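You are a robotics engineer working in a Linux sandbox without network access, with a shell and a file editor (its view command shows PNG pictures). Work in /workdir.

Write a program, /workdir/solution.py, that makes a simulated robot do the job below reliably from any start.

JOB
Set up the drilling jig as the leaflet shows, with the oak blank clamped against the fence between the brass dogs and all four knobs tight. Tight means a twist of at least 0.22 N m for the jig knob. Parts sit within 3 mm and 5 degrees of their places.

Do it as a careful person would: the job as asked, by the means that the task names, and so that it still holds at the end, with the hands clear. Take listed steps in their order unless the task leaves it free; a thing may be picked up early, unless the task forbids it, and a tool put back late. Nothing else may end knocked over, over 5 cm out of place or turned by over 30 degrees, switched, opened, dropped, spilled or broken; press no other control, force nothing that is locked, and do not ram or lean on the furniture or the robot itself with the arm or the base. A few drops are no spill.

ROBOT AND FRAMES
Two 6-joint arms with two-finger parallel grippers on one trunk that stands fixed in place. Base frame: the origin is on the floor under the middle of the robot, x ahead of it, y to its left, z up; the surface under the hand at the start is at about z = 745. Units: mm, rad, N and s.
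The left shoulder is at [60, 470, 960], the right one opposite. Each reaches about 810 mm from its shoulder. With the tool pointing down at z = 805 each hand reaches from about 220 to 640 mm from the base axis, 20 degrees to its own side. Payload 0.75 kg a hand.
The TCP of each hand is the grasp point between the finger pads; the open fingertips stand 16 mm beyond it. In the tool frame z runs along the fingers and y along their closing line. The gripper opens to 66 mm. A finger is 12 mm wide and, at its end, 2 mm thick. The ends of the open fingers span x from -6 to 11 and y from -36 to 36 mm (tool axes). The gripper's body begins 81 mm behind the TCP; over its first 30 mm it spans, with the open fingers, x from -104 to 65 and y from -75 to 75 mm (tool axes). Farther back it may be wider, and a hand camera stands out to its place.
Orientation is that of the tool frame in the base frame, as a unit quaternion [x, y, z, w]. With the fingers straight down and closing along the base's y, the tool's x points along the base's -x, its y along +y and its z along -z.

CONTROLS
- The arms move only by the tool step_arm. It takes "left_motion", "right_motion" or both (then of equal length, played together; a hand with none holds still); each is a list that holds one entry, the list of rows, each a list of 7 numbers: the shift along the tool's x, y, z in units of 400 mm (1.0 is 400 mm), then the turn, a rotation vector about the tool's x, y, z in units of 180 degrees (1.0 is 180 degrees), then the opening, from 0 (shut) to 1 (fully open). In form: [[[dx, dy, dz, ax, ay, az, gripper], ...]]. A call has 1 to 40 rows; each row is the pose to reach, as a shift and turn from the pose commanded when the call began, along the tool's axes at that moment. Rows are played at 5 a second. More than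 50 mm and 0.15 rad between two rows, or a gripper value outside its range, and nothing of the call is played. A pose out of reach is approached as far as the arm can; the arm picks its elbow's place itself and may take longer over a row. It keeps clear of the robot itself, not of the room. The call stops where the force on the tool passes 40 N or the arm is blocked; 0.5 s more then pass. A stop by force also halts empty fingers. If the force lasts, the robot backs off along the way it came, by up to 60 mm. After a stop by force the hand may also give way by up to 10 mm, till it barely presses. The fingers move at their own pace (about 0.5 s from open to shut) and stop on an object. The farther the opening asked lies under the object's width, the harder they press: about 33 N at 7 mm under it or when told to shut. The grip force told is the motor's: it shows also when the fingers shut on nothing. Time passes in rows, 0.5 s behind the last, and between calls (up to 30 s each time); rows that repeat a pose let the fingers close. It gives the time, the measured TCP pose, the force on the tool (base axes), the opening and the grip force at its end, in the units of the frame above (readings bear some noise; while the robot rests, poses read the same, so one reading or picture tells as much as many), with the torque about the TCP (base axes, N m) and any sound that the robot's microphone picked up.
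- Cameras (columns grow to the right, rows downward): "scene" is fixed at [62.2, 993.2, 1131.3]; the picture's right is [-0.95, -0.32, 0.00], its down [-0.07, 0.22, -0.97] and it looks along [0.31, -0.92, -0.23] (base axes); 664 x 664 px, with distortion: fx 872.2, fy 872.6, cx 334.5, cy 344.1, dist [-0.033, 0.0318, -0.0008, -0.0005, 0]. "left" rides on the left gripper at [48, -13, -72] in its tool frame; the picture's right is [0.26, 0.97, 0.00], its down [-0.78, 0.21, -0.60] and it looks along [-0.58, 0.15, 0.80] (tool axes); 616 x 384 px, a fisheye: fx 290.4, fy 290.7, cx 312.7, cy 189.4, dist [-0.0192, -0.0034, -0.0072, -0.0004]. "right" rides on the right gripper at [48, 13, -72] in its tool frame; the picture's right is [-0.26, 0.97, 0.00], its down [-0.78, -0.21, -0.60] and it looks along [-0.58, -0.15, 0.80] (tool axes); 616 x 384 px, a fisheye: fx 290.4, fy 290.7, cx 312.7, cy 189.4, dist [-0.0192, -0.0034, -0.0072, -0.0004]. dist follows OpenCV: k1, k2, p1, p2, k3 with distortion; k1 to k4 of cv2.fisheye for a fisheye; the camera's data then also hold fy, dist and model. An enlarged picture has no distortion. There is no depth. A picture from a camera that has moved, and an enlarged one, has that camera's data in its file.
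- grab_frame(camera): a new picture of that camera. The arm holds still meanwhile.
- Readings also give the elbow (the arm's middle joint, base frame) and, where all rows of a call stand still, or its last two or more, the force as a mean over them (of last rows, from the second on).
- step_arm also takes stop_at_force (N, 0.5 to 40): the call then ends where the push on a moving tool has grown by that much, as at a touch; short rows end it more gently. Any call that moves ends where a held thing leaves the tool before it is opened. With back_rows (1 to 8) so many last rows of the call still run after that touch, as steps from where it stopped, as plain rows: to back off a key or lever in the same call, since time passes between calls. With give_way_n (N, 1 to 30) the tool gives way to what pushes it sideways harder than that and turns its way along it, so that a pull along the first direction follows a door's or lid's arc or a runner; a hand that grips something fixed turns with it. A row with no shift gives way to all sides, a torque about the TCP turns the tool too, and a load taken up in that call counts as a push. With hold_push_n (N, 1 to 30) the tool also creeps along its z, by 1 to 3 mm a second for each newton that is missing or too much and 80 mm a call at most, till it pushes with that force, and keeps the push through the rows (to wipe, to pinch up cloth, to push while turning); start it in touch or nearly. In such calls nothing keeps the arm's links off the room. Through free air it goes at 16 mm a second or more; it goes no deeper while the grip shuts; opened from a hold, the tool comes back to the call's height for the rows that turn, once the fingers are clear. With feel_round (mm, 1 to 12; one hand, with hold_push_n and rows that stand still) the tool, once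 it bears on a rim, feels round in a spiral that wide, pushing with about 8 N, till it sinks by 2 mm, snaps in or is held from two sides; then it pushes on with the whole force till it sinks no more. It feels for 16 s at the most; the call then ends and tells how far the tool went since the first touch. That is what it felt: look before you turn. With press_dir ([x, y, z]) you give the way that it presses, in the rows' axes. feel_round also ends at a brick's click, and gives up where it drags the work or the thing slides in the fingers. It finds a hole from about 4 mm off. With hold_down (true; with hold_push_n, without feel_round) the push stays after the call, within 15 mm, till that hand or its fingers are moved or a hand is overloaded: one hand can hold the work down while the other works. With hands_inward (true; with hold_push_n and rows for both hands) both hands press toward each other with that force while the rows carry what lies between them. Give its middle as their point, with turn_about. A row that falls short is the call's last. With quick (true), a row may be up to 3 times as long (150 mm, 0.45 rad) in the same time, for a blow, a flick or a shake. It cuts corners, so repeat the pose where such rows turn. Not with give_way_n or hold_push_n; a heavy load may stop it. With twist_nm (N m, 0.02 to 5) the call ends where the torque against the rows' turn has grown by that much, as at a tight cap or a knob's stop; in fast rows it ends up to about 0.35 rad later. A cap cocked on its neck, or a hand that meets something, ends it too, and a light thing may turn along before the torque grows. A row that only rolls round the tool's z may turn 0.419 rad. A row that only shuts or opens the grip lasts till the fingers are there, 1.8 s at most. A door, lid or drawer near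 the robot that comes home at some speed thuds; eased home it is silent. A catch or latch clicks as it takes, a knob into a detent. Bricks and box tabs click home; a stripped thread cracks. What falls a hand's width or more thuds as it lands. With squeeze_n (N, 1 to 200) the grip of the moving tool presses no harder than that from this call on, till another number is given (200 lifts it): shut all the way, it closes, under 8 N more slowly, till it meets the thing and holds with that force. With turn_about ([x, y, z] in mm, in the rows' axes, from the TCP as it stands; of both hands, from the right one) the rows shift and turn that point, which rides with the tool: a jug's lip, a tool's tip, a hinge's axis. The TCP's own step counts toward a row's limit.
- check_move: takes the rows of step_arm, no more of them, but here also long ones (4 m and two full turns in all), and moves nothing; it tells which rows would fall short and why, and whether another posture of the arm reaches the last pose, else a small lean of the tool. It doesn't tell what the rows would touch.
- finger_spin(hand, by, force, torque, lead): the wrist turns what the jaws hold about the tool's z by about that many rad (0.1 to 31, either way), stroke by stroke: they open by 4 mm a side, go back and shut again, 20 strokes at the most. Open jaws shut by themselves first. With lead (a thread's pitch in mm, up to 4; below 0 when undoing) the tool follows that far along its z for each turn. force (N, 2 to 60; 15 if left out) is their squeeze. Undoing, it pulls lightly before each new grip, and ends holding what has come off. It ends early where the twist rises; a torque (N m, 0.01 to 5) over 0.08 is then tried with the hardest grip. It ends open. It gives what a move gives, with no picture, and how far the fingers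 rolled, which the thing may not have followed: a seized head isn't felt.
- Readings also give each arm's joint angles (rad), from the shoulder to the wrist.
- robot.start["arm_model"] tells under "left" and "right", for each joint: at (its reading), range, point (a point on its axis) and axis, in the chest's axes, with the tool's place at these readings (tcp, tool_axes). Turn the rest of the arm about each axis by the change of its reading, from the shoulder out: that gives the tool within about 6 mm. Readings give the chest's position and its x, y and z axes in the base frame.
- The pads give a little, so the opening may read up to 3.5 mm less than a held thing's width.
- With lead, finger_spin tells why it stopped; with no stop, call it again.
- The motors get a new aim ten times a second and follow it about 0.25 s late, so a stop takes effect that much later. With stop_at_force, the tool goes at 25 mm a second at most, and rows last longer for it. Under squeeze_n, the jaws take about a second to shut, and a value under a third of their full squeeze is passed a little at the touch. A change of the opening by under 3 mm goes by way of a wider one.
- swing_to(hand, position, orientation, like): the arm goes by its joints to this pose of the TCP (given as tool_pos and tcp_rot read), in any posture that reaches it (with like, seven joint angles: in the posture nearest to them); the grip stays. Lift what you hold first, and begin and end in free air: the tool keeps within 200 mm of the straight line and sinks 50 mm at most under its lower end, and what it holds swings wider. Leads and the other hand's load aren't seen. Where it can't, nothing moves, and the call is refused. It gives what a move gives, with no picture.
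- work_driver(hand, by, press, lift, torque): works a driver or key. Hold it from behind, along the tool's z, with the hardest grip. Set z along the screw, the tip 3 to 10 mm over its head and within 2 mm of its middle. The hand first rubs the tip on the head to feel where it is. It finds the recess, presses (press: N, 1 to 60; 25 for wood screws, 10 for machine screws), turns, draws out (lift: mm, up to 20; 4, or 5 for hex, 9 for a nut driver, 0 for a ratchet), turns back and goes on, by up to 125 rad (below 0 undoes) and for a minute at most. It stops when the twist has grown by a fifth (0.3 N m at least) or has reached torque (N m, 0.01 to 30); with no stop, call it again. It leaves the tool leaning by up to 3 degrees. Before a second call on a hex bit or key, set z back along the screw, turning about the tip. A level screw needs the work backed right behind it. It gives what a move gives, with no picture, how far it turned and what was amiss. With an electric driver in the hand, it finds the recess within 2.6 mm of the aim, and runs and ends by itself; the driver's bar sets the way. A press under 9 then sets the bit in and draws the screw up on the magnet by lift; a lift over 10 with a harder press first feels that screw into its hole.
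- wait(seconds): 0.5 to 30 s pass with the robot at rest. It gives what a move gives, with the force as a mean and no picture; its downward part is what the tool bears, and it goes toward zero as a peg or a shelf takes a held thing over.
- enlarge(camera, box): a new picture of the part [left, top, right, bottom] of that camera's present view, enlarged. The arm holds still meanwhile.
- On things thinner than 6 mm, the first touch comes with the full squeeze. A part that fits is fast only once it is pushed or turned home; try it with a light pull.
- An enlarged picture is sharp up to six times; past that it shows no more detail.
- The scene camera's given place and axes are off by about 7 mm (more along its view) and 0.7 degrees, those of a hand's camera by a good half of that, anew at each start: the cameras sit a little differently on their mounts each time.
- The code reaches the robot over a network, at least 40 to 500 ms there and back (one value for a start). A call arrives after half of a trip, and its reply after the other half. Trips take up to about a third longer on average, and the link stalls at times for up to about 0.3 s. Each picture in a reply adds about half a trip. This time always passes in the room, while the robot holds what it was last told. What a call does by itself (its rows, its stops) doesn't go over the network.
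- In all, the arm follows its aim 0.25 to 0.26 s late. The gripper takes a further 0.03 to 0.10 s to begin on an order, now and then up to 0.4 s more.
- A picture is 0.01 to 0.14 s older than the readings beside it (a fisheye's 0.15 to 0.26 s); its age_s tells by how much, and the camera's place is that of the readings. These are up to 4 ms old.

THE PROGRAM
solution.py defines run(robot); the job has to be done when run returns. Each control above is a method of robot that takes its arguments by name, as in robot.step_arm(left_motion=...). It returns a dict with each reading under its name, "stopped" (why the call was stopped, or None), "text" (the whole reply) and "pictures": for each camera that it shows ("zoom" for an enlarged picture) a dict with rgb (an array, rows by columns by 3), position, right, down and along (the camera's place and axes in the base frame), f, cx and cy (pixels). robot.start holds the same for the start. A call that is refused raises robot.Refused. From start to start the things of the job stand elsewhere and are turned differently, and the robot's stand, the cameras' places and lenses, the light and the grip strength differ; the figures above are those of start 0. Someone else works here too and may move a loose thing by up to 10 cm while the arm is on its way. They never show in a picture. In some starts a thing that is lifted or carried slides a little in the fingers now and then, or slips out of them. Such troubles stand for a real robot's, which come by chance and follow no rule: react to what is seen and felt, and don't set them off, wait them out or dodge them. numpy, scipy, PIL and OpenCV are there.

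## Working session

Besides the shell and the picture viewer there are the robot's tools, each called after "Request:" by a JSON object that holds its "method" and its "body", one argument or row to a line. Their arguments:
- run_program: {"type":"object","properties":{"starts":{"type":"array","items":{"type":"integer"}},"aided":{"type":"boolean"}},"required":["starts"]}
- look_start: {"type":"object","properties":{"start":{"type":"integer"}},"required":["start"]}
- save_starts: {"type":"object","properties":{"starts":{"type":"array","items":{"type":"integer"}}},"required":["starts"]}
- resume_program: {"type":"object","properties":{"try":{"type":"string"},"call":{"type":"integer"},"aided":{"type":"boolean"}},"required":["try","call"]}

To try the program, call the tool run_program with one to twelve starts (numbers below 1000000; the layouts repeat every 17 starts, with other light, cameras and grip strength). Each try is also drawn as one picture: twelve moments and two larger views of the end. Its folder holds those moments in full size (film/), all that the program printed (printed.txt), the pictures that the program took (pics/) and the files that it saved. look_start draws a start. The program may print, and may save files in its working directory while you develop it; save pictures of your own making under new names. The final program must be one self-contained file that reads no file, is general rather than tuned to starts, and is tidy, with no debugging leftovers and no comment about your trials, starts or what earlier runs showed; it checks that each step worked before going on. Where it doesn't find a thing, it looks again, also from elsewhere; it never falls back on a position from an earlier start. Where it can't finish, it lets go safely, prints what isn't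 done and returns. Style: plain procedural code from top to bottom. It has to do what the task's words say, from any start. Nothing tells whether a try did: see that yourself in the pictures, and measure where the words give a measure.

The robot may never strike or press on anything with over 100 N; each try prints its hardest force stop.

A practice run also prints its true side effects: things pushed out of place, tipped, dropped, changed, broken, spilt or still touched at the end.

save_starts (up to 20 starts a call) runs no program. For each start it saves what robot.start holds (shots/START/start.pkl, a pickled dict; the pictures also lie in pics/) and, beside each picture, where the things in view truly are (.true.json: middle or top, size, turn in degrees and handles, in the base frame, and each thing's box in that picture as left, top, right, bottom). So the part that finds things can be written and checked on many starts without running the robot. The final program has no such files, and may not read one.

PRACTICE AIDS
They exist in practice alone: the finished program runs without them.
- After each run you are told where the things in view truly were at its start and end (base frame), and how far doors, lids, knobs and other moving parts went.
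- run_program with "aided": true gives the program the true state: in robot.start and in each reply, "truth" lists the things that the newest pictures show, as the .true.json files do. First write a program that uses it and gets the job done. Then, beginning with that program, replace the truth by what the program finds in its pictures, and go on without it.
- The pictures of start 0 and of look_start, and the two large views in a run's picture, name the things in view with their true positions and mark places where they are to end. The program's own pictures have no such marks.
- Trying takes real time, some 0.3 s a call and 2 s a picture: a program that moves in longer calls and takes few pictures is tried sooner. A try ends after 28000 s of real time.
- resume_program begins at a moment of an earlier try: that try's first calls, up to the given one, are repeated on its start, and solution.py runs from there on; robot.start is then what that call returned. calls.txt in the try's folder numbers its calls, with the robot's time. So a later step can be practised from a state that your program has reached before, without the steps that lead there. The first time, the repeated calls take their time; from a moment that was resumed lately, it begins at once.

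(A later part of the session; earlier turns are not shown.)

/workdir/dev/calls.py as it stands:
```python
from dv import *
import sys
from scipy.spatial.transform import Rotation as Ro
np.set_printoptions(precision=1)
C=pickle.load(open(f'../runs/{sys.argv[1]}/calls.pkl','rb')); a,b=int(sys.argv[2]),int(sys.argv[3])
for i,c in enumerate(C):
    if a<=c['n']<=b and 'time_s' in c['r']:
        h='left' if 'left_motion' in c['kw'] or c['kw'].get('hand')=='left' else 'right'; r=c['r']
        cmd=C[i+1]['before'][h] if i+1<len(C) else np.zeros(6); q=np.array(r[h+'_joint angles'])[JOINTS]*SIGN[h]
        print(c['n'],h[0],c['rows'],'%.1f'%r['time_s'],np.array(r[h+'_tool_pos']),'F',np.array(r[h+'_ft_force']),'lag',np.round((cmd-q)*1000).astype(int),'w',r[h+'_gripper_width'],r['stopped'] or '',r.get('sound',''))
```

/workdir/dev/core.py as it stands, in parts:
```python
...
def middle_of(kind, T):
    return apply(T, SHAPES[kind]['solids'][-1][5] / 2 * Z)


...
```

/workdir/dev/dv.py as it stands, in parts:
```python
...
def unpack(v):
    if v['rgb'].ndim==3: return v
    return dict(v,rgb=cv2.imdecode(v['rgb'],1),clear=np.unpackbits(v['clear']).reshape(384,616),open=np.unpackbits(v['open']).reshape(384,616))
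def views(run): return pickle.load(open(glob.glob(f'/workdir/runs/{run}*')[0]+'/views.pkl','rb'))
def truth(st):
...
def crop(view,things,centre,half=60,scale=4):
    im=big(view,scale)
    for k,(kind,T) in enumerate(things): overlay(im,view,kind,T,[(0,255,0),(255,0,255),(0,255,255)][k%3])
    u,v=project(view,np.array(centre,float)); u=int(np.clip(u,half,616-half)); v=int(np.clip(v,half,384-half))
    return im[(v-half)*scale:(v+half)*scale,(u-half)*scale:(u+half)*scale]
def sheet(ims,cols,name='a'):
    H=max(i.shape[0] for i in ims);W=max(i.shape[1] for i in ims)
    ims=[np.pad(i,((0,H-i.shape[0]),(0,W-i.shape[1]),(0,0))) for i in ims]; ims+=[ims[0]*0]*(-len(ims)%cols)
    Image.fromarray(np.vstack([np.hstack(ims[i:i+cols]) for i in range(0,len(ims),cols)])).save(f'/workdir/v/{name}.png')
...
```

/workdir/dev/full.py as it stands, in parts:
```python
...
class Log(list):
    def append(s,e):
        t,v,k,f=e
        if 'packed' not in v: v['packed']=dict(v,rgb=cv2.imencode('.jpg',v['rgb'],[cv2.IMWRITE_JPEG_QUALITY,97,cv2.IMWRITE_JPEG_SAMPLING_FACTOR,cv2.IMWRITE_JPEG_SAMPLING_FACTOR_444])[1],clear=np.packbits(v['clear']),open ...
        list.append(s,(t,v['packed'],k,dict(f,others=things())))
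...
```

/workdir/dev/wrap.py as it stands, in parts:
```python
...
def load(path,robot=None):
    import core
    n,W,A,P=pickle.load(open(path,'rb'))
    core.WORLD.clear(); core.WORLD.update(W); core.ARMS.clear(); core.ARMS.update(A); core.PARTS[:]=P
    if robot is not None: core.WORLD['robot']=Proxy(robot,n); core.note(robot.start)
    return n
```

```bash
cd /workdir/runs; f(){ grep -v "^  plate\|^  found\|^calibrated\|DRIFT" $1/out.txt | cut -c1-150; }; f 023_start16 | awk '/^== washer \[-22/{c=1} c' | grep -v "^  stroke\|^  home.*match \(0.[89]\|1\)\|above" | sed 's/poised.*landed/landed/' ; echo; echo START13; f 023_start13 | awk '/^== blank/{c=1} /^== post/{c=0} c'; echo START2;  f 023_start2 | awk '/^== insert/{c=1} /^== fence/{c=0} /^== blank/{c=1} /^== post/{c=0} /^== arm/{c=1} c' | sed 's/poised.*landed/landed/' | head -90
```

```text
== washer [-22.  55.  62.] left cost 2.6  call 792 1708.4
pick washer left tilt 15 [398.4 142.7 762.6] [ 3.7  0.8 -0.1] match 0.80 seen 0.93 fill 0.95
  miss [-0.6  1.2 -0. ] width 23.1
  grip [-1.1  0.2 -0.7  3.   0.2 -0.8] match 0.84 good 38 [0.7 0.2 0.7 0.7 0.9 1.5]
  dab 0 aim [0. 0. 0.] landed [ 0.1 -0.6 -3.7 -0.3  0.  -0.1] F 1.6
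    stirred [ 0.3 -0.6 -8.6 -0.1  0.2 -0.1] F 4.6
  sink [ 0.8 -1.1  0.3 -0.4 -0.3 -0.2] F [8.1, -8.5, 1.0]
== washer [-22. -55.  62.] right cost 1.1  call 813 1751.8
pick washer right tilt 0 [ 404.9 -280.   764.4] [ 0.3  0.1 -0.7] match 0.94 seen 1.00 fill 1.00
  miss [-1.3 -0.1 -0.2] width 21.5
  regrip? 0.43 6 -> 1.00 7 [ 4.   3.1 -6.  -1.   1.7 -0. ]
  grip [-4.8  0.2  5.3 -0.1  0.7  0. ] match 1.00 good 7 [1.6 0.5 2.2 2.  5.5 2. ]
  dab 0 aim [0. 0. 0.] landed [ 0.8  0.2 -5.8 -0.2  0.8  0.1] F 0.4
  sink [ 3.4  0.8  0.1  0.2 -0.3  0.1] F [9.1, 6.3, -0.7]
== knob [-22.  55.  64.] left cost 2.0  call 836 1789.8
pick knob left tilt 22 [343.8 292.2 755.7] [-0.1 -0.1 -0.4] match 0.88 seen 1.00 fill 0.39
  miss [-3.1  0.8  1.3] width 34.4
  grip [ 0.6  0.3  0.4 -0.2 -0.5  1.1] match 0.84 good 76 [0.2 0.2 0.2 0.4 0.3 0.5]
  dab 0 aim [0. 0. 0.] landed [ 0.1  0.  -4.3  0.5  0.1  0.2] F 0.1
  turned [  0.2  -0.5  -4.3   0.6   0.1 -39.4] [-7.0, 6.0, 0.7]
  pulled [  0.1  -0.5  -4.1   0.6   0.1 -39.5] [4.2, -7.1, -6.1]
tighten right tilt 30 window 125 call 863
  home [  0.6  -0.5  -1.7  -0.5  -0.7 -10.7] match 0.67 good 76 fill 0.84
  home [ 0.7 -0.4 -1.5 -0.6 -1.1 -1.3] match 0.72 good 81 fill 0.84
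  home [ 0.6 -0.4 -1.9 -0.4 -0.7  1. ] match 0.73 good 82 fill 0.80
  home [ 0.6 -0.5 -0.9 -0.6 -0.4  1.1] match 0.71 good 78 fill 0.81
  home [ 0.2 -0.  -0.6 -0.3  0.1 -0.8] match 0.74 good 82 fill 0.86
# 913 STOPPED stopped in row 20 (right hand): the torque grew by the amount asked; the commanded pose is now the measured one stopped in row 20 (right
  home [ -0.1   0.1  -0.8   0.1  -0.1 -36.7] match 0.78 good 85 fill 0.93
  overview [ 0.4  0.1  0.5 -0.1 -0.   0.1] match 1.00 good 61
  fence [-0.3 -0.  -0.   0.   0.  -0.1] match 0.97
== knob [-22. -55.  64.] right cost 0.2  call 925 2053.7
pick knob right tilt 0 [ 382.7 -422.1  755.3] [ 0.2 -0.  -0.1] match 0.95 seen 0.94 fill 0.77
  miss [-1.2  0.8 -1. ] width 34.2
  grip [ 0.9  1.2 -1.  -0.3  0.5  0.2] match 0.96 good 79 [0.2 0.2 0.2 0.4 0.3 0.3]
  dab 0 aim [0. 0. 0.] landed [-0.6 -1.3 -3.8 -0.4  0.5 -0.1] F 2.5
  turned [ -0.5  -0.4  -3.9  -0.2   0.5 -39.8] [-3.6, -2.6, -0.5]
  pulled [ -0.6  -0.3  -3.8  -0.1   0.5 -39.9] [8.8, 7.3, -5.4]
tighten right tilt 0 window 335 call 947
# 975 STOPPED stopped in row 22 (right hand): the torque grew by the amount asked; the commanded pose is now the measured one stopped in row 22 (right
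  overview [ 0.1  0.3  0.2 -0.1 -0.   0. ] match 1.00 good 51
  fence [ 0.1 -0.  -0.   0.   0.   0. ] match 1.00
The jig is set up.
fails [] calls 989 real 3476

START13
== blank [31.  0. 30.] right cost 2.3  call 232 460.6
pick blank right tilt 8 [ 535.5 -350.5  756.1] [ 0.2 -0.2  0. ] match 1.00 seen 0.69 fill 0.98
  miss [-0.4  1.  -1.3] width 49.3
  grip [-0.2 -0.2  0.1  0.1  0.4  0.1] match 0.96 good 66 [0.5 0.1 0.2 0.4 0.1 0.1]
  dab 0 aim [0. 0. 0.] poised [ 0.3 -1.7 -0.3 -0.1  0.1] landed [-1.  -1.8 -5.8 -0.5 -0.   0.2] F 1.6
  sink [-2.4  0.  -2.3  0.1  0.3  0.2] F [0.8, 1.7, 0.5]
  home [-2.5 -0.4 -0.8  0.5 -0.1  0.6] match 0.97 good 74 fill 1.00
  pushed right tilt 8 [ 6.6  6.2 39.7] [-8.2, -6.8, 3.5]
  home [-0.3  1.7 -0.3 -0.8 -1.1 -0.4] match 0.42 good 49 fill 1.00
  home [-1.8  2.2  1.4 -3.1 -0.1 -0.8] match 0.32 good 39 fill 0.98
  home [-2.5 -0.1  4.8  0.  -0.6 -0.3] match 0.34 good 45 fill 0.99
STEP FAILED 8 blank GaveUp('it is not to be seen, or no hand can take it to its place')
START2
== insert [29.  0. 12.] left cost 2.8 staged call 57 116.2
pick insert left tilt 8 [468.8  80.3 754.8] [ 0.1 -0.6 -0.7] match 0.97 seen 0.82 fill 1.00
  miss [-0.8  0.8 -1.1] width 48.9
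  grip [ 0.9  0.4 -0.5 -0.3  0.5 -0.2] match 0.91 good 70 [0.2 0.1 0.3 0.4 0.2 0.2]
  set down [412.9 -11.2 786. ] [-1.6  1.5 -1.7 -0.1  0.2 -0. ]
== insert [29.  0. 12.] right cost 0.6  call 76 162.2
pick insert right tilt 8 [411.3  -9.6 786. ] [-0.   0.  -1.2] match 0.88 seen 1.00 fill 1.00
  miss [1. 1. 1.] width 49.1
  grip [-1.   0.   1.  -0.3 -1.   0.1] match 0.93 good 69 [0.2 0.1 0.2 0.4 0.2 0.2]
  dab 0 aim [0. 0. 0.] landed [-1.7 -0.5 -2.1 -0.5  0.4  0.1] F 5.5
    stirred [ 0.  -0.1 -4.7 -0.4  0.  -0. ] F 5.4
  sink [ 1.2  0.5  1.6  0.1 -0.3  0.1] F [2.4, 2.2, 6.9]
  home [-0.4  0.2  0.4 -0.5 -1.4 -0.3] match 0.75 good 51 fill 1.00
== blank [31.  0. 30.] right cost 0.9  call 208 429.7
pick blank right tilt 0 [ 535.4 -404.6  755.9] [-0.  -0.4  0. ] match 1.00 seen 0.76 fill 1.00
  miss [-0.9  0.2 -1. ] width 49.4
  grip [ 0.2 -0.2  0.2  0.  -0.3 -0.2] match 0.91 good 63 [0.5 0.1 0.2 0.4 0.2 0.1]
  dab 0 aim [0. 0. 0.] landed [-2.2 -2.3 -3.5 -0.1  0.5 -0.1] F 1.7
    stirred [-0.7 -0.8 -3.8  0.4  0.1  0.1] F 7.3
  grip [ 0.2  0.1 -0.1 -0.  -0.1 -0. ] match 0.91 good 43 [0.6 0.1 0.3 0.4 0.2 0.1]
  dab 1 aim [0. 0. 0.] landed [-0.8 -1.1 -3.9  0.6  0.2 -0.1] F 1.4
    stirred [-0.6 -1.1 -4.2  0.8  0.2  0.2] F 5.8
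  sink [ 2.3  0.   7.7  0.6 -0.7  0.2] F [-7.4, -6.6, 5.7]
  sink [ 3.8  1.2  7.4  0.7 -0.6  0.2] F [-2.3, -3.6, 6.7]
  sink [ 4.5  1.4  7.4  0.6 -0.6  0.1] F [-0.7, -0.5, 8.7]
  home [ 2.7 -1.1 12.4 -0.9  0.3 -2.5] match 0.77 good 59 fill 1.00
== blank [31.  0. 30.] right cost 3.6  call 243 499.9
pick blank right tilt 7 [ 487.1 -124.2  798.4] [-0.   3.7 -0.6] match 0.85 seen 0.78 fill 1.00
  miss [-1.4 -0.9  0.3] width 51.5
  regrip? 0.75 52 -> 0.78 52 [ 0.1 -1.6 -0.1 -0.  -0.4 -0. ]
  grip [ 0.2  1.   1.8  0.5 -0.1 -0. ] match 0.75 good 52 [1.7 0.3 0.3 1.3 0.1 0.1]
  dab 0 aim [0. 0. 0.] landed [-0.4  0.  -4.6  0.2  0.4 -0.2] F 0.5
  sink [ 1.6  0.5  2.9  0.1 -0.4  0. ] F [0.6, -0.1, 4.3]
  home [-0.3 -1.3 13.2  0.7 -0.5 -0.7] match 0.24 good 18 fill 0.56
  home [ 1.1 -3.3 -2.1 -2.1 -0.4  3.9] match 0.41 good 33 fill 0.52
  home [ 3.8  1.9 -0.5  0.9  0.5  0.1] match 0.32 good 29 fill 0.60
STEP FAILED 8 blank GaveUp('it is not to be seen, or no hand can take it to its place')
== arm [-22.  55.  48.] right cost 0.6  call 340 688.6
pick arm right tilt 0 [ 404.6 -383.4  755.6] [ 0.3 -0.   0.1] match 0.98 seen 0.85 fill 1.00
  miss [ 0.3 -0.2 -0.7] width 23.2
  regrip? 0.71 29 -> 0.96 43 [-0.5  0.1 -7.   1.4  8.9  0.1]
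  grip [-0.6 -0.2  5.7  1.3 -9.6  0.3] match 0.96 good 43 [0.2 0.1 0.5 0.7 0.4 0.1]
  dab 0 aim [0. 0. 0.] landed [ 0.4 -0.3 -3.9 -0.1 -0.3 -0. ] F 0.5
    stirred [ 0.4 -0.6 -5.4 -0.2  0.  -0.2] F -1.6
  sink [ 0.5  0.6  1.8  0.   0.  -0.1] F [2.0, 1.3, 2.5]
  dab 0 aim [0. 0. 0.] landed [ 1.   0.9  1.2 -0.2  0.1 -0.1] F 3.9
    stirred [ 1.1  0.9  0.6 -0.6  0.3 -0.3] F 6.2
  regrip? 0.70 19 -> 0.92 22 [ 3.2  0.   0.3  0.1 -0.5 -0.1]
  grip [ 3.7 -0.1 -1.1 -0.6  5.9 -0.6] match 0.92 good 22 [3.  0.1 1.3 1.9 1.5 0.4]
  dab 1 aim [0. 0. 0.] landed [ 3.1  0.5  2.8  0.9 -0.3 -0.2] F 5.1
    stirred [ 3.4 -0.3  0.7  0.7  0.1  0.6] F 4.9
  dab 2 aim [0.  0.  1.1] landed [ 3.  -0.4  1.6  0.9  0.6  1.1] F 1.5
    stirred [ 3.   0.1  0.8  1.5  1.1 -0.9] F 3.6
  regrip? 0.80 39 -> 0.82 40 [ 0.3 -0.   0.6  0.9 -0.3  0. ]
  grip [-1.9 -0.1 -1.1 -0.7  8.4  0.4] match 0.80 good 39 [0.8 0.1 0.6 0.8 0.4 0.1]
  dab 3 aim [ 0.   0.  -0.5] landed [ 0.   1.3  2.7  0.1 -0.1 -0.5] F 5.9
    stirred [-0.5  1.1 -0.4 -0.4  0.   0.9] F 3.6
  dab 4 aim [ 0.   0.  -1.2] landed [-0.5  1.  -0.1 -1.2  0.2 -1. ] F 4.3
    stirred [-0.4  0.9 -1.  -1.7  0.3 -1.5] F 3.8
  grip [-0.3  0.2 -1.9 -0.8  6.9  0.1] match 0.88 good 15 [2.  0.2 0.9 1.4 1.4 0.4]
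  dab 5 aim [0.  0.  2.4] landed [-1.6  0.9  0.7 -0.4 -0.1  2.2] F 5.4
    stirred [-1.6  1.1 -0.3 -1.  -0.1  1.7] F 7.7
  dab 6 aim [ 0.   0.  -1.6] landed [-1.4  1.2  1.6 -0.8 -0.9 -1.6] F 5.4
    stirred [-1.3  1.1  0.1 -1.  -1.   0.4] F 6.5
  regrip? 0.66 27 -> 0.85 34 [ 2.2  0.4 -0.8  0.2 -2.  -0.8]
  grip [ 0.7 -0.4 -0.5  0.4  6.9 -0.5] match 0.85 good 34 [1.3 0.1 0.5 1.  0.4 0.2]
  grip [ 0.4  0.3  1.1  0.3 -3.3  0.3] match 0.83 good 43 [0.9 0.1 0.4 0.8 0.5 0.2]
  set down [ 405.  -383.4  755.7] [ 0.1  1.9 -1.2  0.1 -0.1 -0. ]
== arm [-22.  55.  48.] right cost 0.8  call 422 875.7
pick arm right tilt 0 [ 405.1 -381.5  755.7] [-0.8  1.9 -0.4] match 0.93 seen 1.00 fill 1.00
  miss [0.1 1.2 1. ] width 23.3
  grip [ 0.7 -0.5 -0.   0.6 -0.1  0.8] match 0.84 good 53 [0.2 0.1 0.2 0.6 0.3 0.1]
  dab 0 aim [0. 0. 0.] landed [-0.2 -1.  -7.  -0.4  0.3  0. ] F 0.6
  sink [ 0.1 -1.3 -1.9 -0.2  0.   0.1] F [3.1, 2.8, 3.3]
  dab 0 aim [0. 0. 0.] landed [ 0.7 -0.1  0.4  0.1 -0.  -0.1] F 4.1
    stirred [ 1.2 -0.6 -2.6 -0.1  0.1  0.1] F 5.8
  regrip? 0.65 35 -> 0.85 44 [-1.5  0.5  2.5  0.1 -4.2  0.1]
  grip [-0.2  0.5 -5.4 -0.7 -8.3 -0.6] match 0.85 good 44 [0.1 0.2 0.2 0.9 0.2 0.1]
  dab 1 aim [0. 0. 0.] landed [ 0.1 -0.  -0.4 -0.1 -0.1  0.1] F 3.2
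    stirred [ 0.6  0.1 -1.9 -0.  -0.1  0.9] F 2.2
  dab 2 aim [0.  0.  1.1] landed [ 0.3 -1.  -0.9  0.1 -0.2  1.1] F 1.8
    stirred [ 0.5 -0.6 -2.   0.3 -0.1 -0.4] F 5.5
  regrip? 0.61 37 -> 0.88 49 [ 0.7  0.1  1.8 -1.5 -6.7  0.1]
  grip [ 0.  -0.3 -4.4  1.4 -8.1  0.2] match 0.88 good 49 [0.1 0.1 0.3 0.6 0.2 0.1]
  dab 3 aim [ 0.   0.  -0.5] landed [ 0.6  0.5 -1.6 -0.1 -0.4 -0.5] F 4.2
    stirred [ 0.6  0.7 -2.7 -0.1 -0.3  1. ] F 3.3
  dab 4 aim [ 0.   0.  -1.2] landed [ 0.8 -0.3 -1.2  0.1 -0.4 -1.2] F 2.4
    stirred [ 1.   0.8 -2.8  0.3 -0.2 -1.7] F 6.1
  regrip? 0.59 44 -> 0.87 58 [ 0.7 -0.   5.2 -1.6 -5.  -0.1]
  grip [ 1.1 -0.1 -5.  -0.1 -8.   0.3] match 0.87 good 58 [0.1 0.1 0.2 0.5 0.2 0.1]
```

```bash
cd /workdir/runs; f(){ grep -v "^  plate\|^calibrated\|DRIFT" $1/out.txt | sed 's/poised.*landed/landed/' | cut -c1-130; }; f 023_start0 | grep "^==\|FAIL\|^tighten" | cut -c1-90; f 023_start0 | awk '/^== arm \[-22. -55/{c=1} /^== washer \[-22.  55/{c=0} c' | head -40;  echo START1; f 023_start1 | grep "^==\|FAIL\|^tighten" | cut -c1-90;  f 023_start1 | awk '/^== dog \[ 30.  -90/{c=1} /^== blank/{c=0} c' | head -40
```

```text
== insert [29.  0. 12.] left cost 3.0 staged call 57 104.8
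== insert [29.  0. 12.] right cost 0.2  call 72 142.2
== fence [70.  0. 30.] right cost 0.3  call 97 185.6
== washer [ 70. 120.  66.] right cost 2.7  call 128 237.8
== washer [  70. -120.   66.] right cost 1.1  call 149 273.6
== knob [ 70. 120.  68.] right cost 1.8  call 170 310.6
tighten right tilt 37 window 115 call 193
== knob [  70. -120.   68.] right cost 0.2  call 266 579.3
tighten right tilt 0 window 335 call 286
== dog [30.  90.2 10. ] left cost 3.4 staged call 330 745.0
== dog [30.  90.2 10. ] right cost 1.1  call 346 778.3
== dog [ 30.  -90.2  10. ] left cost 3.9 staged call 374 838.7
== dog [ 30.  -90.2  10. ] right cost 1.1  call 389 869.5
== blank [31.  0. 30.] right cost 1.9  call 445 969.6
== blank [31.  0. 30.] right cost 2.3  call 460 999.4
== blank [31.  0. 30.] right cost 2.6  call 476 1028.5
== post [-70.  55.  12.] left cost 2.2  call 503 1079.8
== post [-70. -55.  12.] left cost 2.1 staged call 585 1237.2
== post [-70. -55.  12.] right cost 0.0  call 599 1263.7
== arm [-22.  55.  48.] right cost 0.4  call 622 1305.1
== arm [-22. -55.  48.] right cost 4.9  call 649 1351.8
STEP FAILED 12 arm GaveUp('it is not to be seen, or no hand can take it to its place')
== washer [-22.  55.  62.] right cost 1.2  call 669 1393.6
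== washer [-22. -55.  62.] right cost 1.0  call 697 1445.6
STEP FAILED 14 washer Budget()
== arm [-22. -55.  48.] right cost 4.9  call 649 1351.8
pick arm right tilt 8 [ 375.2 -589.1  744.7] [ 0.4  0.3 -0. ] match 0.99 seen 0.95 fill 1.00
  miss [-5.   2.6 -7.5] width 0.0
  found arm [ 377.  -585.4  745.2] tilt 0 score 0.91
STEP FAILED 12 arm GaveUp('it is not to be seen, or no hand can take it to its place')
START1
== insert [29.  0. 12.] right cost 2.7  call 57 101.3
== fence [70.  0. 30.] right cost 0.6  call 82 154.9
== washer [ 70. 120.  66.] right cost 2.7  call 109 210.6
== washer [ 70. 120.  66.] right cost 2.7  call 223 374.5
== washer [  70. -120.   66.] right cost 1.0  call 246 422.9
== knob [ 70. 120.  68.] right cost 1.8  call 264 452.5
tighten right tilt 37 window 115 call 288
tighten right tilt 30 window 130 call 350
== knob [  70. -120.   68.] right cost 0.1  call 422 794.6
tighten right tilt 0 window 335 call 443
== dog [30.  90.2 10. ] left cost 4.7 staged call 483 957.0
== dog [30.  90.2 10. ] right cost 1.2  call 499 988.2
STEP FAILED 7 dog GaveUp('it is not to be seen, or no hand can take it to its place')
== blank [31.  0. 30.] right cost 1.9  call 526 1038.6
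== post [-70.  55.  12.] left cost 2.3 staged call 557 1100.0
== post [-70.  55.  12.] right cost 0.0  call 573 1132.6
== post [-70. -55.  12.] left cost 3.0 staged call 596 1172.3
== post [-70. -55.  12.] right cost 0.0  call 612 1203.3
== arm [-22.  55.  48.] right cost 0.6  call 639 1250.3
== arm [-22. -55.  48.] right cost 0.7  call 665 1302.3
== washer [-22.  55.  62.] right cost 1.0  call 691 1349.3
STEP FAILED 14 washer GaveUp('it is not to be seen, or no hand can take it to its place')
```

```bash
cd /workdir/runs; f(){ grep -v "^  plate\|^calibrated\|DRIFT" $1/out.txt | sed 's/poised.*landed/landed/' | cut -c1-130; }; (cd ../dev; python calls.py 023_start0 649 660); f 023_start0 | awk '/^== dog.*call 389/{c=1} /^== post.*call 585/{c=0} c' | head -75;  echo START1; f 023_start1 | awk '/^== washer.*call 109/{c=1} /^== washer.*call 223/{c=0} c' | head -30; grep found 023_start1/out.txt | head -20
```

```text
649 r 0 1351.8 [ 422.5 -124.   868.6] F [ 1.   1.3 -2.6] lag [  1 -37  -6   1  -8   1] w 66.0  
650 r 40 1363.0 [ 395.1 -555.5  883.2] F [ 4.  -1.6 -0.5] lag [ -2 -27   3  -1  -6  12] w 66.0  
651 r 8 1365.3 [ 359.  -589.7  816.4] F [ 1.2 -0.1  1.6] lag [  2 -11   1   1   5   4] w 66.0  
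652 r 0 1365.3 [ 359.  -589.7  816.4] F [ 1.2 -0.1  1.6] lag [  2 -11   1   1   5   4] w 66.0  
653 r 5 1367.5 [ 358.5 -589.8  789.7] F [ 1.  -0.5  1.7] lag [ -2 -11  -3  -1   9   0] w 28.0  
654 r 5 1369.2 [ 360.6 -592.5  775.6] F [-0.6 -1.   1.7] lag [  2  -7   1  13  -4 -13] w 28.0  
655 r 4 1370.8 [ 360.  -590.9  775.7] F [ 1.7  0.2 -3. ] lag [  0 -21  -5   7  -6 -10] w 28.0  
656 r 4 1372.3 [ 361.3 -591.6  775.8] F [ 2.  -1.3 -1.9] lag [  0 -19  -5   5  -2  -2] w 28.0  
657 r 6 1374.2 [ 361.9 -591.8  775.3] F [-2.   1.4 15.2] lag [ 0 11  1 -1 -6  0] w 27.6  
658 r 6 1376.2 [ 362.2 -591.9  775.3] F [-3.6  0.1 17. ] lag [-1 12 -1  0 -8  0] w 28.1  
659 r 5 1378.0 [ 363.9 -591.9  775.6] F [-0.9 -0.3 -0.7] lag [ -1 -20  -1  -4   1   0] w 0.0  
660 r 4 1379.5 [ 364.  -592.   775.7] F [-0.8  0.6 -0.9] lag [  0 -19  -4   0  -1   2] w 28.3  
== dog [ 30.  -90.2  10. ] right cost 1.1  call 389 869.5
pick dog right tilt 10 [295.2 -75.8 756. ] [-1.8  0.8 -0.5] match 0.91 seen 1.00 fill 0.81
  miss [-0.2 -1.5  0.5] width 17.7
  grip [-0.6 -0.8  1.2  0.   1.3  0. ] match 0.93 good 39 [0.2 0.1 0.7 0.3 0.3 1.5]
  dab 0 aim [0. 0. 0.] landed [-0.  -0.8 -1.6 -0.5  0.4 -0.2] F 5.4
    stirred [ 0.7 -0.2 -1.9 -0.4  0.5 -0.1] F 6.5
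  grip [-0.9 -0.3  0.8 -0.4 -0.5 -0.1] match 0.80 good 33 [0.2 0.1 0.5 0.3 0.3 1.5]
  dab 1 aim [0. 0. 0.] landed [ 0.1 -0.3 -2.9 -0.2 -0.   0.2] F 3.2
    stirred [ 0.3 -0.3 -2.9 -0.2  0.1  0. ] F 5.1
  dab 2 aim [0.1 0.8 0. ] landed [ 0.5  0.3 -2.8 -0.3  0.1  0.1] F 3.3
    stirred [ 0.6  0.2 -2.7 -0.2  0.3 -0. ] F 2.6
  grip [ 0.2  0.1  0.1 -0.1  0.4 -0. ] match 0.85 good 35 [0.2 0.1 0.6 0.3 0.3 1.5]
  dab 3 aim [-0.9 -0.7  0. ] landed [-2.2 -1.3 -2.8 -0.7  0.7 -0.1] F 2.6
    stirred [-0.2 -0.9 -2.7 -0.6  0.5 -0.1] F 2.7
  dab 4 aim [ 1.3 -0.1  0. ] landed [ 1.4 -0.2 -2.8 -0.5  0.1 -0. ] F 3.0
    stirred [ 1.6 -0.3 -2.8 -0.6  0.4 -0.1] F 4.1
  grip [ 0.  -0.   0.1 -0.1  0.  -0. ] match 0.83 good 34 [0.2 0.1 0.6 0.3 0.3 1.5]
  dab 5 aim [-1.1  1.1  0. ] landed [-1.7  0.9 -3.5 -0.   0.5  0.1] F 3.4
    stirred [-0.9  1.5 -4.3 -0.   0.5  0. ] F 0.9
  sink [-0.2  1.9 -0.4  0.2  0.1  0.1] F [-0.6, -0.5, 1.4]
  home [-0.1 -0.1 -0.1 -0.  -1.  -0. ] match 0.89 good 25 fill 1.00
== blank [31.  0. 30.] right cost 1.9  call 445 969.6
pick blank right tilt 0 [ 542.9 -447.7  755. ] [-0.6  0.1  0.3] match 1.00 seen 0.78 fill 1.00
  miss [-0.   0.6  1.1] width 49.1
# 454 STOPPED stopped in row 10 (right hand): the held thing left the tool; the commanded pose is now the measured one heard: thud
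  found blank [ 562.3 -448.4  755.5] tilt 0 score 0.83
== blank [31.  0. 30.] right cost 2.3  call 460 999.4
pick blank right tilt 8 [ 562.3 -448.4  755.5] [ 0.1 -1.2 -0.5] match 0.99 seen 0.76 fill 1.00
  miss [-0.3 -0.1 -0.5] width 49.3
# 468 STOPPED stopped in row 4 (right hand): the held thing left the tool; the commanded pose is now the measured one stopped in r
  found blank [ 561.9 -448.1  756.5] tilt 1 score 0.93
== blank [31.  0. 30.] right cost 2.6  call 476 1028.5
pick blank right tilt 10 [ 561.9 -448.1  756.5] [-0.7 -0.3 -0.8] match 0.99 seen 0.82 fill 1.00
  miss [-1.4 -1.3  0.2] width 49.1
  grip [-0.1 -0.5 -0.3  0.1 -0.2  0. ] match 0.97 good 69 [0.4 0.1 0.2 0.5 0.2 0.1]
  dab 0 aim [0. 0. 0.] landed [-2.8 -1.4 -8.9 -0.7  0.5 -0.1] F 0.0
  sink [-2.  -0.1 -2.1 -0.1  0.1  0.1] F [5.0, 4.5, -2.3]
  home [-2.6 -0.5 -0.8  0.5  0.1  0.3] match 1.00 good 82 fill 1.00
  pushed right tilt 0 [ 7.2  2.8 35.7] [-7.7, -3.6, 4.3]
  home [-0.9  1.  -1.1  0.3  0.6 -1.4] match 0.94 good 119 fill 1.00
== post [-70.  55.  12.] left cost 2.2  call 503 1079.8
pick post left tilt 30 [531.5 167.6 756. ] [ 0.7 -0.2 -0.8] match 0.81 seen 0.93 fill 1.00
  miss [1.6 0.5 1. ] width 14.4
  regrip? 0.77 36 -> 0.71 36 [ 0.2 -0.1 -1.2  6.5  4.1 -0.1]
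  grip [-0.6  0.8 -0.3 -0.1  1.   0. ] match 0.77 good 36 [0.3 0.1 0.3 0.2 0.8 1.5]
  dab 0 aim [0. 0. 0.] landed [ 0.9  1.6 -0.2 -0.3  0.7  0.2] F 3.9
    stirred [ 0.5  0.3 -2.8 -0.7  1.   0.1] F 0.7
  regrip? 0.71 32 -> 0.75 38 [ 0.   0.  -0.8  5.3  4.4 -0.1]
  grip [-0.4  0.1  1.2 -0.5  0.8  0.3] match 0.71 good 32 [0.4 0.1 0.4 0.3 1.  1.5]
  dab 1 aim [0. 0. 0.] landed [ 0.4  0.4 -0.6 -0.9  0.5  0. ] F 1.7
    stirred [ 1.2 -0.2 -1.1 -1.3  0.5 -0.2] F 1.9
  dab 2 aim [-0.6 -0.5  0. ] landed [ 0.1 -1.4  0.7 -0.5  0.2  0.2] F 1.4
    stirred [ 1.8  0.6 -0.9  0.   0.2  0.2] F 2.1
  regrip? 0.64 32 -> 0.69 35 [ 0.  -0.1 -0.5  2.4  1.9 -0.1]
  grip [ 0.3 -0.2  0.3  1.   3.6 -0.6] match 0.64 good 32 [0.3 0.1 0.3 0.3 0.7 1.5]
  dab 3 aim [ 1.1 -0.1  0. ] landed [ 1.1 -1.5  3.4 -0.7 -0.2 -0.2] F 2.7
    stirred [ 2.1  0.5 -1.3 -0.6 -0.1  0.1] F 1.6
  dab 4 aim [-0.9  1.   0. ] landed [-2.3  2.2  0.6 -0.8  0.6 -0.2] F 2.0
    stirred [ 2.2  1.6 -0.3 -1.2  0.   0.1] F 3.2
  regrip? 0.63 32 -> 0.73 37 [ 0.2 -0.3 -0.5  2.1  1.6 -0. ]
  grip [ 0.1 -0.   0.6  0.3  2.9 -0.2] match 0.63 good 32 [0.4 0.1 0.3 0.3 0.9 1.5]
  dab 5 aim [-0.  -1.6  0. ] landed [ 0.2 -1.9  2.  -0.4 -0.3 -0.1] F 1.5
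    stirred [ 0.3 -0.2 -1.7 -0.2  0.1  0.1] F 1.8
  dab 6 aim [1.2 1.3 0. ] landed [ 0.7  2.  -0.7 -0.5 -0.7  0.1] F 2.1
    stirred [ 1.4  1.7 -0.6 -0.7 -0.9  0. ] F 2.4
  regrip? 0.67 34 -> 0.74 34 [ 0.9 -1.1 -0.7 -2.9 -2.3  0. ]
  grip [ 0.1 -0.1 -0.6 -0.1 -0.1  0.1] match 0.67 good 34 [0.3 0.1 0.2 0.2 0.8 1.5]
  dab 7 aim [-1.9 -0.1  0. ] landed [-3.4 -1.2  2.4 -1.9  0.1 -0.3] F 1.3
    stirred [-0.9 -0.1 -0.3 -1.8 -0.2  0.2] F 3.0
  dab 8 aim [ 1.6 -1.3  0. ] landed [ 1.  -1.6 -3.  -0.5  0.   0. ] F 2.1
    stirred [ 1.4 -1.  -5.1 -0.4 -0.1  0.2] F 0.8
  sink [ 2.4 -2.2  7.7 -0.3 -0.4  0. ] F [-4.6, 7.9, 6.9]
  sink [ 2.6 -2.6  3.8 -0.5 -0.1  0. ] F [-0.7, 0.8, 5.3]
  sink [ 2.4 -2.5  3.  -0.5 -0.1 -0.1] F [1.6, -2.3, 3.3]
  home [ 0.  -0.3 -0.1  1.7  1.2  0. ] match 0.74 good 34 fill 0.95
START1
== washer [ 70. 120.  66.] right cost 2.7  call 109 210.6
pick washer right tilt 22 [409.8 -14.6 764.4] [ 0.7  0.1 -1.1] match 0.88 seen 1.00 fill 0.73
  miss [ 0.8 -0.7  1.2] width 21.2
  regrip? 0.38 11 -> 0.75 24 [ 5.7  3.4 -4.6  5.1 -4.5  0.1]
  grip [-6.4  0.2  6.5 -2.4 -3.8  0.8] match 0.75 good 24 [1.5 0.2 1.3 1.4 1.3 2. ]
# 121 STOPPED stopped in row 7 (right hand): the held thing left the tool; the commanded pose is now the measured one stopped in r
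  found washer [ 592.2 -104.5  822. ] tilt 0 score 0.16
  found washer [ 598.8 -108.2  822.3] tilt 0 score 0.09
  found washer [257.  215.1 745. ] tilt 0 score 0.33
  found washer [ 641.4 -607.7  745.1] tilt 0 score 0.22
  found washer [  190.  -1028.6   753. ] tilt 0 score 0.15
  found fence [ 368.4 -224.2  755.5] tilt 0 score 0.91
  found blank [ 593.7 -517.1  755.3] tilt 0 score 0.82
  found insert [501.9  -7.4 755.1] tilt 0 score 0.84
  found arm [ 447.3 -486.   755.7] tilt 0 score 0.95
  found arm [ 503.3 -487.1  756. ] tilt 0 score 0.94
  found dog [601.  -34.5 756.1] tilt 0 score 0.95
  found dog [583.6  28.9 755.7] tilt 0 score 0.93
  found post [610.1 112.3 756.2] tilt 0 score 0.86
  found post [575.6 160.  756.9] tilt 0 score 0.85
  found knob [389.4 127.3 756.9] tilt 0 score 0.89
  found knob [379.2  54.8 756. ] tilt 0 score 0.88
  found knob [ 357.8 -504.1  755.5] tilt 0 score 0.88
  found knob [ 372.3 -595.6  755.7] tilt 0 score 0.78
  found washer [409.8 -14.6 764.4] tilt 0 score 0.96
  found washer [354.  -13.5 763.8] tilt 0 score 0.91
  found washer [ 402.5 -434.9  763.6] tilt 0 score 0.89
  found washer [ 346.5 -433.6  763.5] tilt 0 score 0.84
  found washer [ 592.2 -104.5  822. ] tilt 0 score 0.16
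  found washer [ 598.8 -108.2  822.3] tilt 0 score 0.09
  found washer [257.  215.1 745. ] tilt 0 score 0.33
```

```bash
cd /workdir/dev; cat > t23.py <<'E'
from dv import *
import sys
tag,kind,lo,hi=sys.argv[1],sys.argv[2],float(sys.argv[3]),float(sys.argv[4]); ims=[]; names=[]
for run in sorted(glob.glob('/workdir/runs/'+sys.argv[5]+'*')):
    run=run.split('/')[-1]
    for i,(t,v,k,f) in enumerate(pickle.load(open(f'/workdir/runs/{run}/views.pkl','rb'))):
        if t==tag and k==kind and lo<=f['match']<=hi: names.append((run,i,v,f))
step=max(1,int(np.ceil(len(names)/12))); half=int(sys.argv[6]) if len(sys.argv)>6 else 64
for run,i,v,f in names[::step][:12]:
    v=unpack(v); im=np.ascontiguousarray(crop(v,[(kind,f['pose'])],middle_of(kind,f['pose']),half,3 if half<70 else 2)); cv2.putText(im,f'{run[9:]}:{i} m{f["match"]:.2f} g{f["good"]}',(4,14),0,.5,(255,255,0),1); ims.append(im)
print(len(names)); sheet(ims,4)
E
python t23.py grip washer 0 1 023 48
```

```text
24
```

View /workdir/v/a.png

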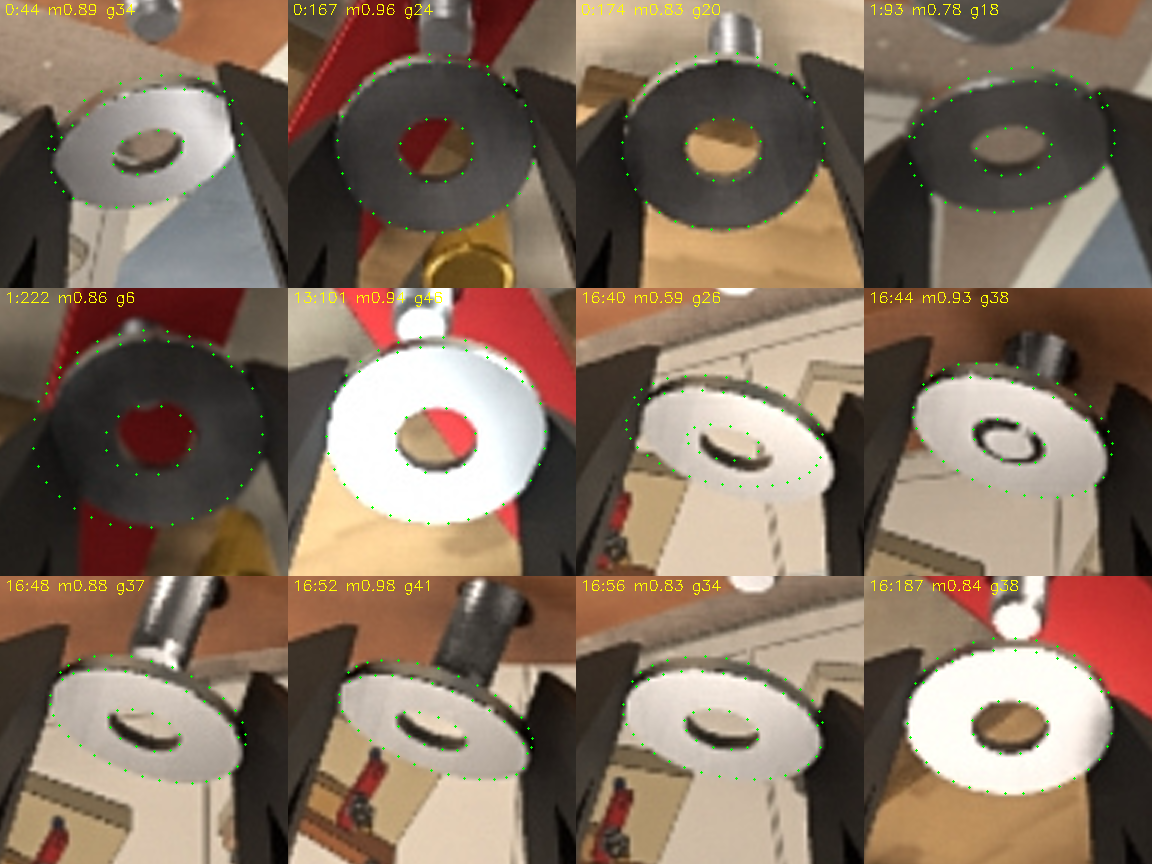

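```bash
cd /workdir/dev; python t23.py pick dog 0 0.8 023 48; cp ../v/a.png ../v/b.png; python t23.py home knob 0 0.72 023 96
```

```text
8
30
```

View /workdir/v/b.png

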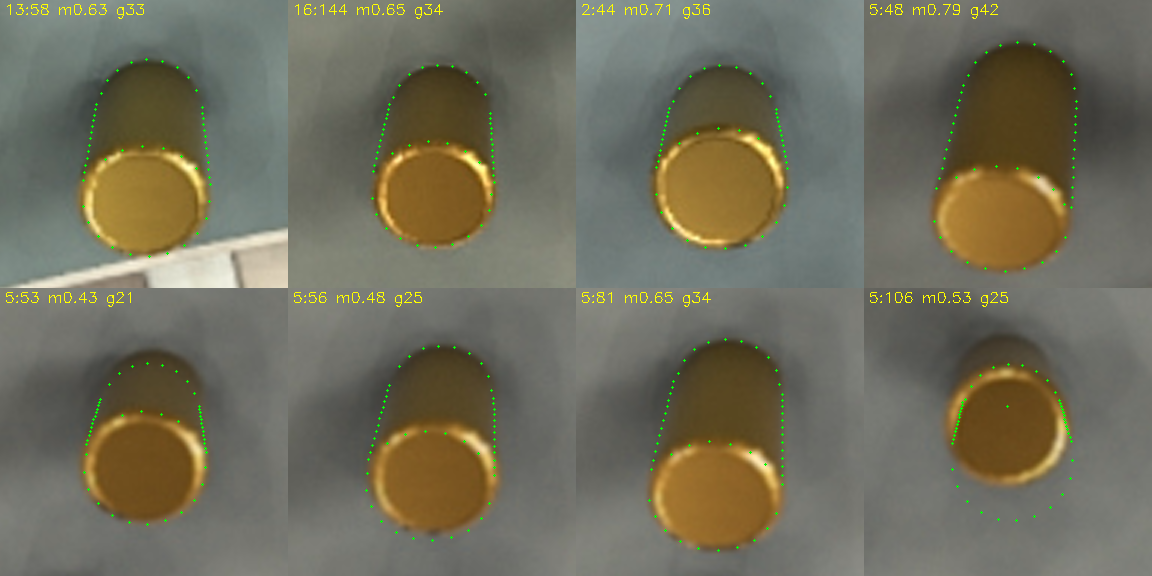

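View /workdir/v/a.png

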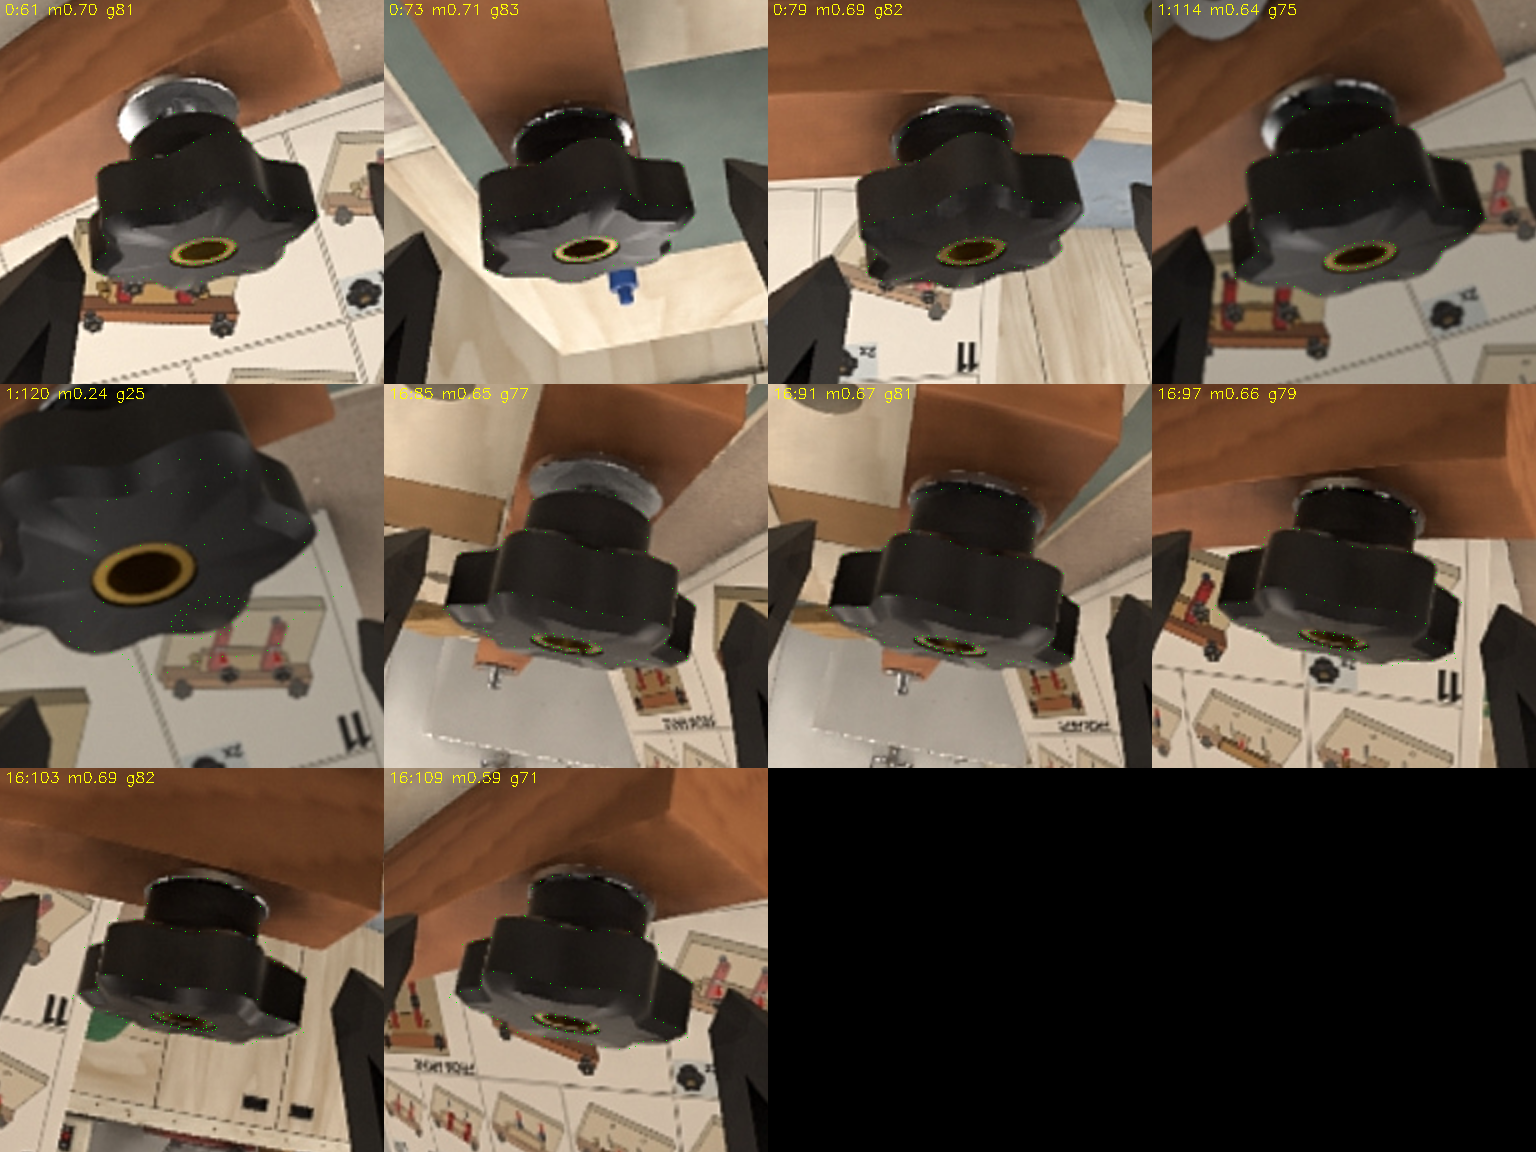

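```bash
cd /workdir/runs; f(){ grep -v "^calibrated\|DRIFT" $1/out.txt | sed 's/poised.*landed/landed/' | cut -c1-150; }; f 023_start1 | awk '/^tighten.*call 288/{c=1} /^== knob.*call 422/{c=0} c' | grep -v "^  plate" | tail -42; f 023_start0 | awk '/^== dog.*call 389/{c=1} /^== blank/{c=0} c' | grep plate
```

```text
   above -0.3 slip 12 turned 3.0 stiff 
  stroke 12 of 12 [ 6.9  4.8  8.8  0.8 -1.3] w 36.2 12.0 tq 0.24 F [-0.2, -0.5, 0.8] 719.6
  home [ 0.6  0.2 -0.1  0.  -0.7  0.2] match 0.79 good 85 fill 0.92
   above -0.4 slip 12 turned 4.0 stiff 
  stroke 12 of 12 [ 6.7  4.5  8.7  1.  -1.1] w 36.3 11.8 tq 0.19 F [0.0, -0.8, 2.1] 724.7
  home [ 0.3  0.   0.3  0.3 -0.8  0. ] match 0.73 good 83 fill 0.94
   above -0.2 slip 12 turned 5.0 stiff 
  stroke 12 of 12 [ 6.7  4.2  9.3  0.9 -1.3] w 36.0 12.2 tq 0.21 F [1.0, -0.9, -0.2] 729.8
  home [ 0.5 -0.1 -0.1  0.2 -0.9 -0.3] match 0.75 good 84 fill 0.94
   above -0.3 slip 11 turned 6.0 stiff 
  stroke 12 of 12 [ 7.7  5.3 12.2  1.2 -1.7] w 35.6 11.1 tq 0.13 F [-0.6, -1.3, 2.2] 734.9
  home [ 0.7  0.3 -0.2  0.3 -0.8  0.1] match 0.79 good 88 fill 0.92
   above -0.5 slip 12 turned 7.0 stiff 
  stroke 12 of 12 [ 5.9  3.6  8.8  0.6 -1.3] w 36.3 13.1 tq 0.30 F [-2.2, -2.9, 1.1] 740.0
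  home [ 0.4  0.1  0.2  0.4 -0.8 -0. ] match 0.78 good 84 fill 0.94
   above -0.3 slip 12 turned 8.0 stiff 
  stroke 12 of 12 [ 7.2  4.7 10.3  1.  -1.3] w 36.1 11.6 tq 0.20 F [3.5, 1.9, 1.7] 745.0
  home [ 0.6  0.  -0.1  0.4 -1.   0.1] match 0.80 good 86 fill 0.93
   above -0.4 slip 12 turned 9.0 stiff 
  stroke 12 of 12 [ 6.9  4.4 10.2  0.8 -1.3] w 35.9 12.2 tq 0.15 F [-0.3, -2.5, 0.7] 750.6
  home [ 0.7  0.2  0.   0.  -0.9 -0.5] match 0.79 good 88 fill 0.93
   above -0.4 slip 12 turned 10.0 stiff 
  stroke 12 of 12 [ 7.3  4.8 11.1  1.  -1.5] w 36.0 11.2 tq 0.11 F [-2.0, -3.4, 2.1] 755.6
  home [ 0.5  0.1  0.  -0.1 -0.9 -0.2] match 0.76 good 85 fill 0.93
   above -0.3 slip 12 turned 11.0 stiff 
  stroke 11 of 12 [ 0.2  4.3  3.9  0.2 -0.5] w 37.2 13.3 tq 0.31 F [6.9, 3.9, -0.5] 762.8
  home [ 0.5  0.6 -0.5  0.6  0.   0.2] match 0.81 good 92 fill 0.57
   above -0.8 slip 11 turned 12.0 stiff 
  stroke 11 of 12 [ 0.8  7.   6.9  0.5 -0.9] w 36.2 12.4 tq 0.26 F [9.3, 6.2, 0.9] 768.0
  home [ 0.7  1.1 -0.3  0.7 -0.3 -0.2] match 0.81 good 92 fill 0.57
   above -1.2 slip 11 turned 13.0 stiff 
  stroke 11 of 12 [ 0.8  5.2  6.1  0.5 -0.8] w 36.7 12.9 tq 0.29 F [9.1, 5.0, 0.3] 773.1
  home [ 0.6  0.8  0.2  0.6 -0.1 -0.1] match 0.80 good 90 fill 0.56
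   above -1.0 slip 11 turned 14.0 stiff 
  stroke 11 of 12 [ 0.8  4.1  4.9  0.3 -0.9] w 36.7 12.7 tq 0.31 F [8.6, 3.9, -1.4] 778.7
  home [ 0.7  1.  -0.2  0.6 -0.3 -0.2] match 0.81 good 91 fill 0.55
   above -1.2 slip 11 turned 15.0 stiff 
  stroke 11 of 12 [ 0.8  4.   5.5  0.3 -0.9] w 36.9 12.6 tq 0.37 F [0.0, 0.8, -2.0] 784.3
  home [ 0.6  1.2 -0.1  0.6  0.  -0.1] match 0.80 good 91 fill 0.64
   above -1.2 slip 11 turned 16.0 stiff TIGHT
  overview [ 0.9  0.4 -0.1  0.1 -0.   0.1] match 1.00 good 213
  fence [ 0.   0.  -0.  -0.  -0.  -0.1] match 1.00
  plate [-0.6 -0.5 -0.2 -0.1  0.   0.1] match 0.91 good 229 [0.1 0.1 0.1]
  plate [-0.   0.   0.  -0.  -0.1 -0. ] match 0.92 good 193 [0.1 0.1 0.1]
  plate [ 0.1 -0.   0.  -0.1 -0.  -0. ] match 0.91 good 190 [0.1 0.1 0.1]
  plate [ 0.2  0.1 -0.2 -0.1 -0.  -0. ] match 0.89 good 181 [0.1 0.1 0.1]
  plate [-0.2 -0.  -0.1 -0.  -0.  -0. ] match 0.97 good 234 [0.1 0.1 0.1]
```

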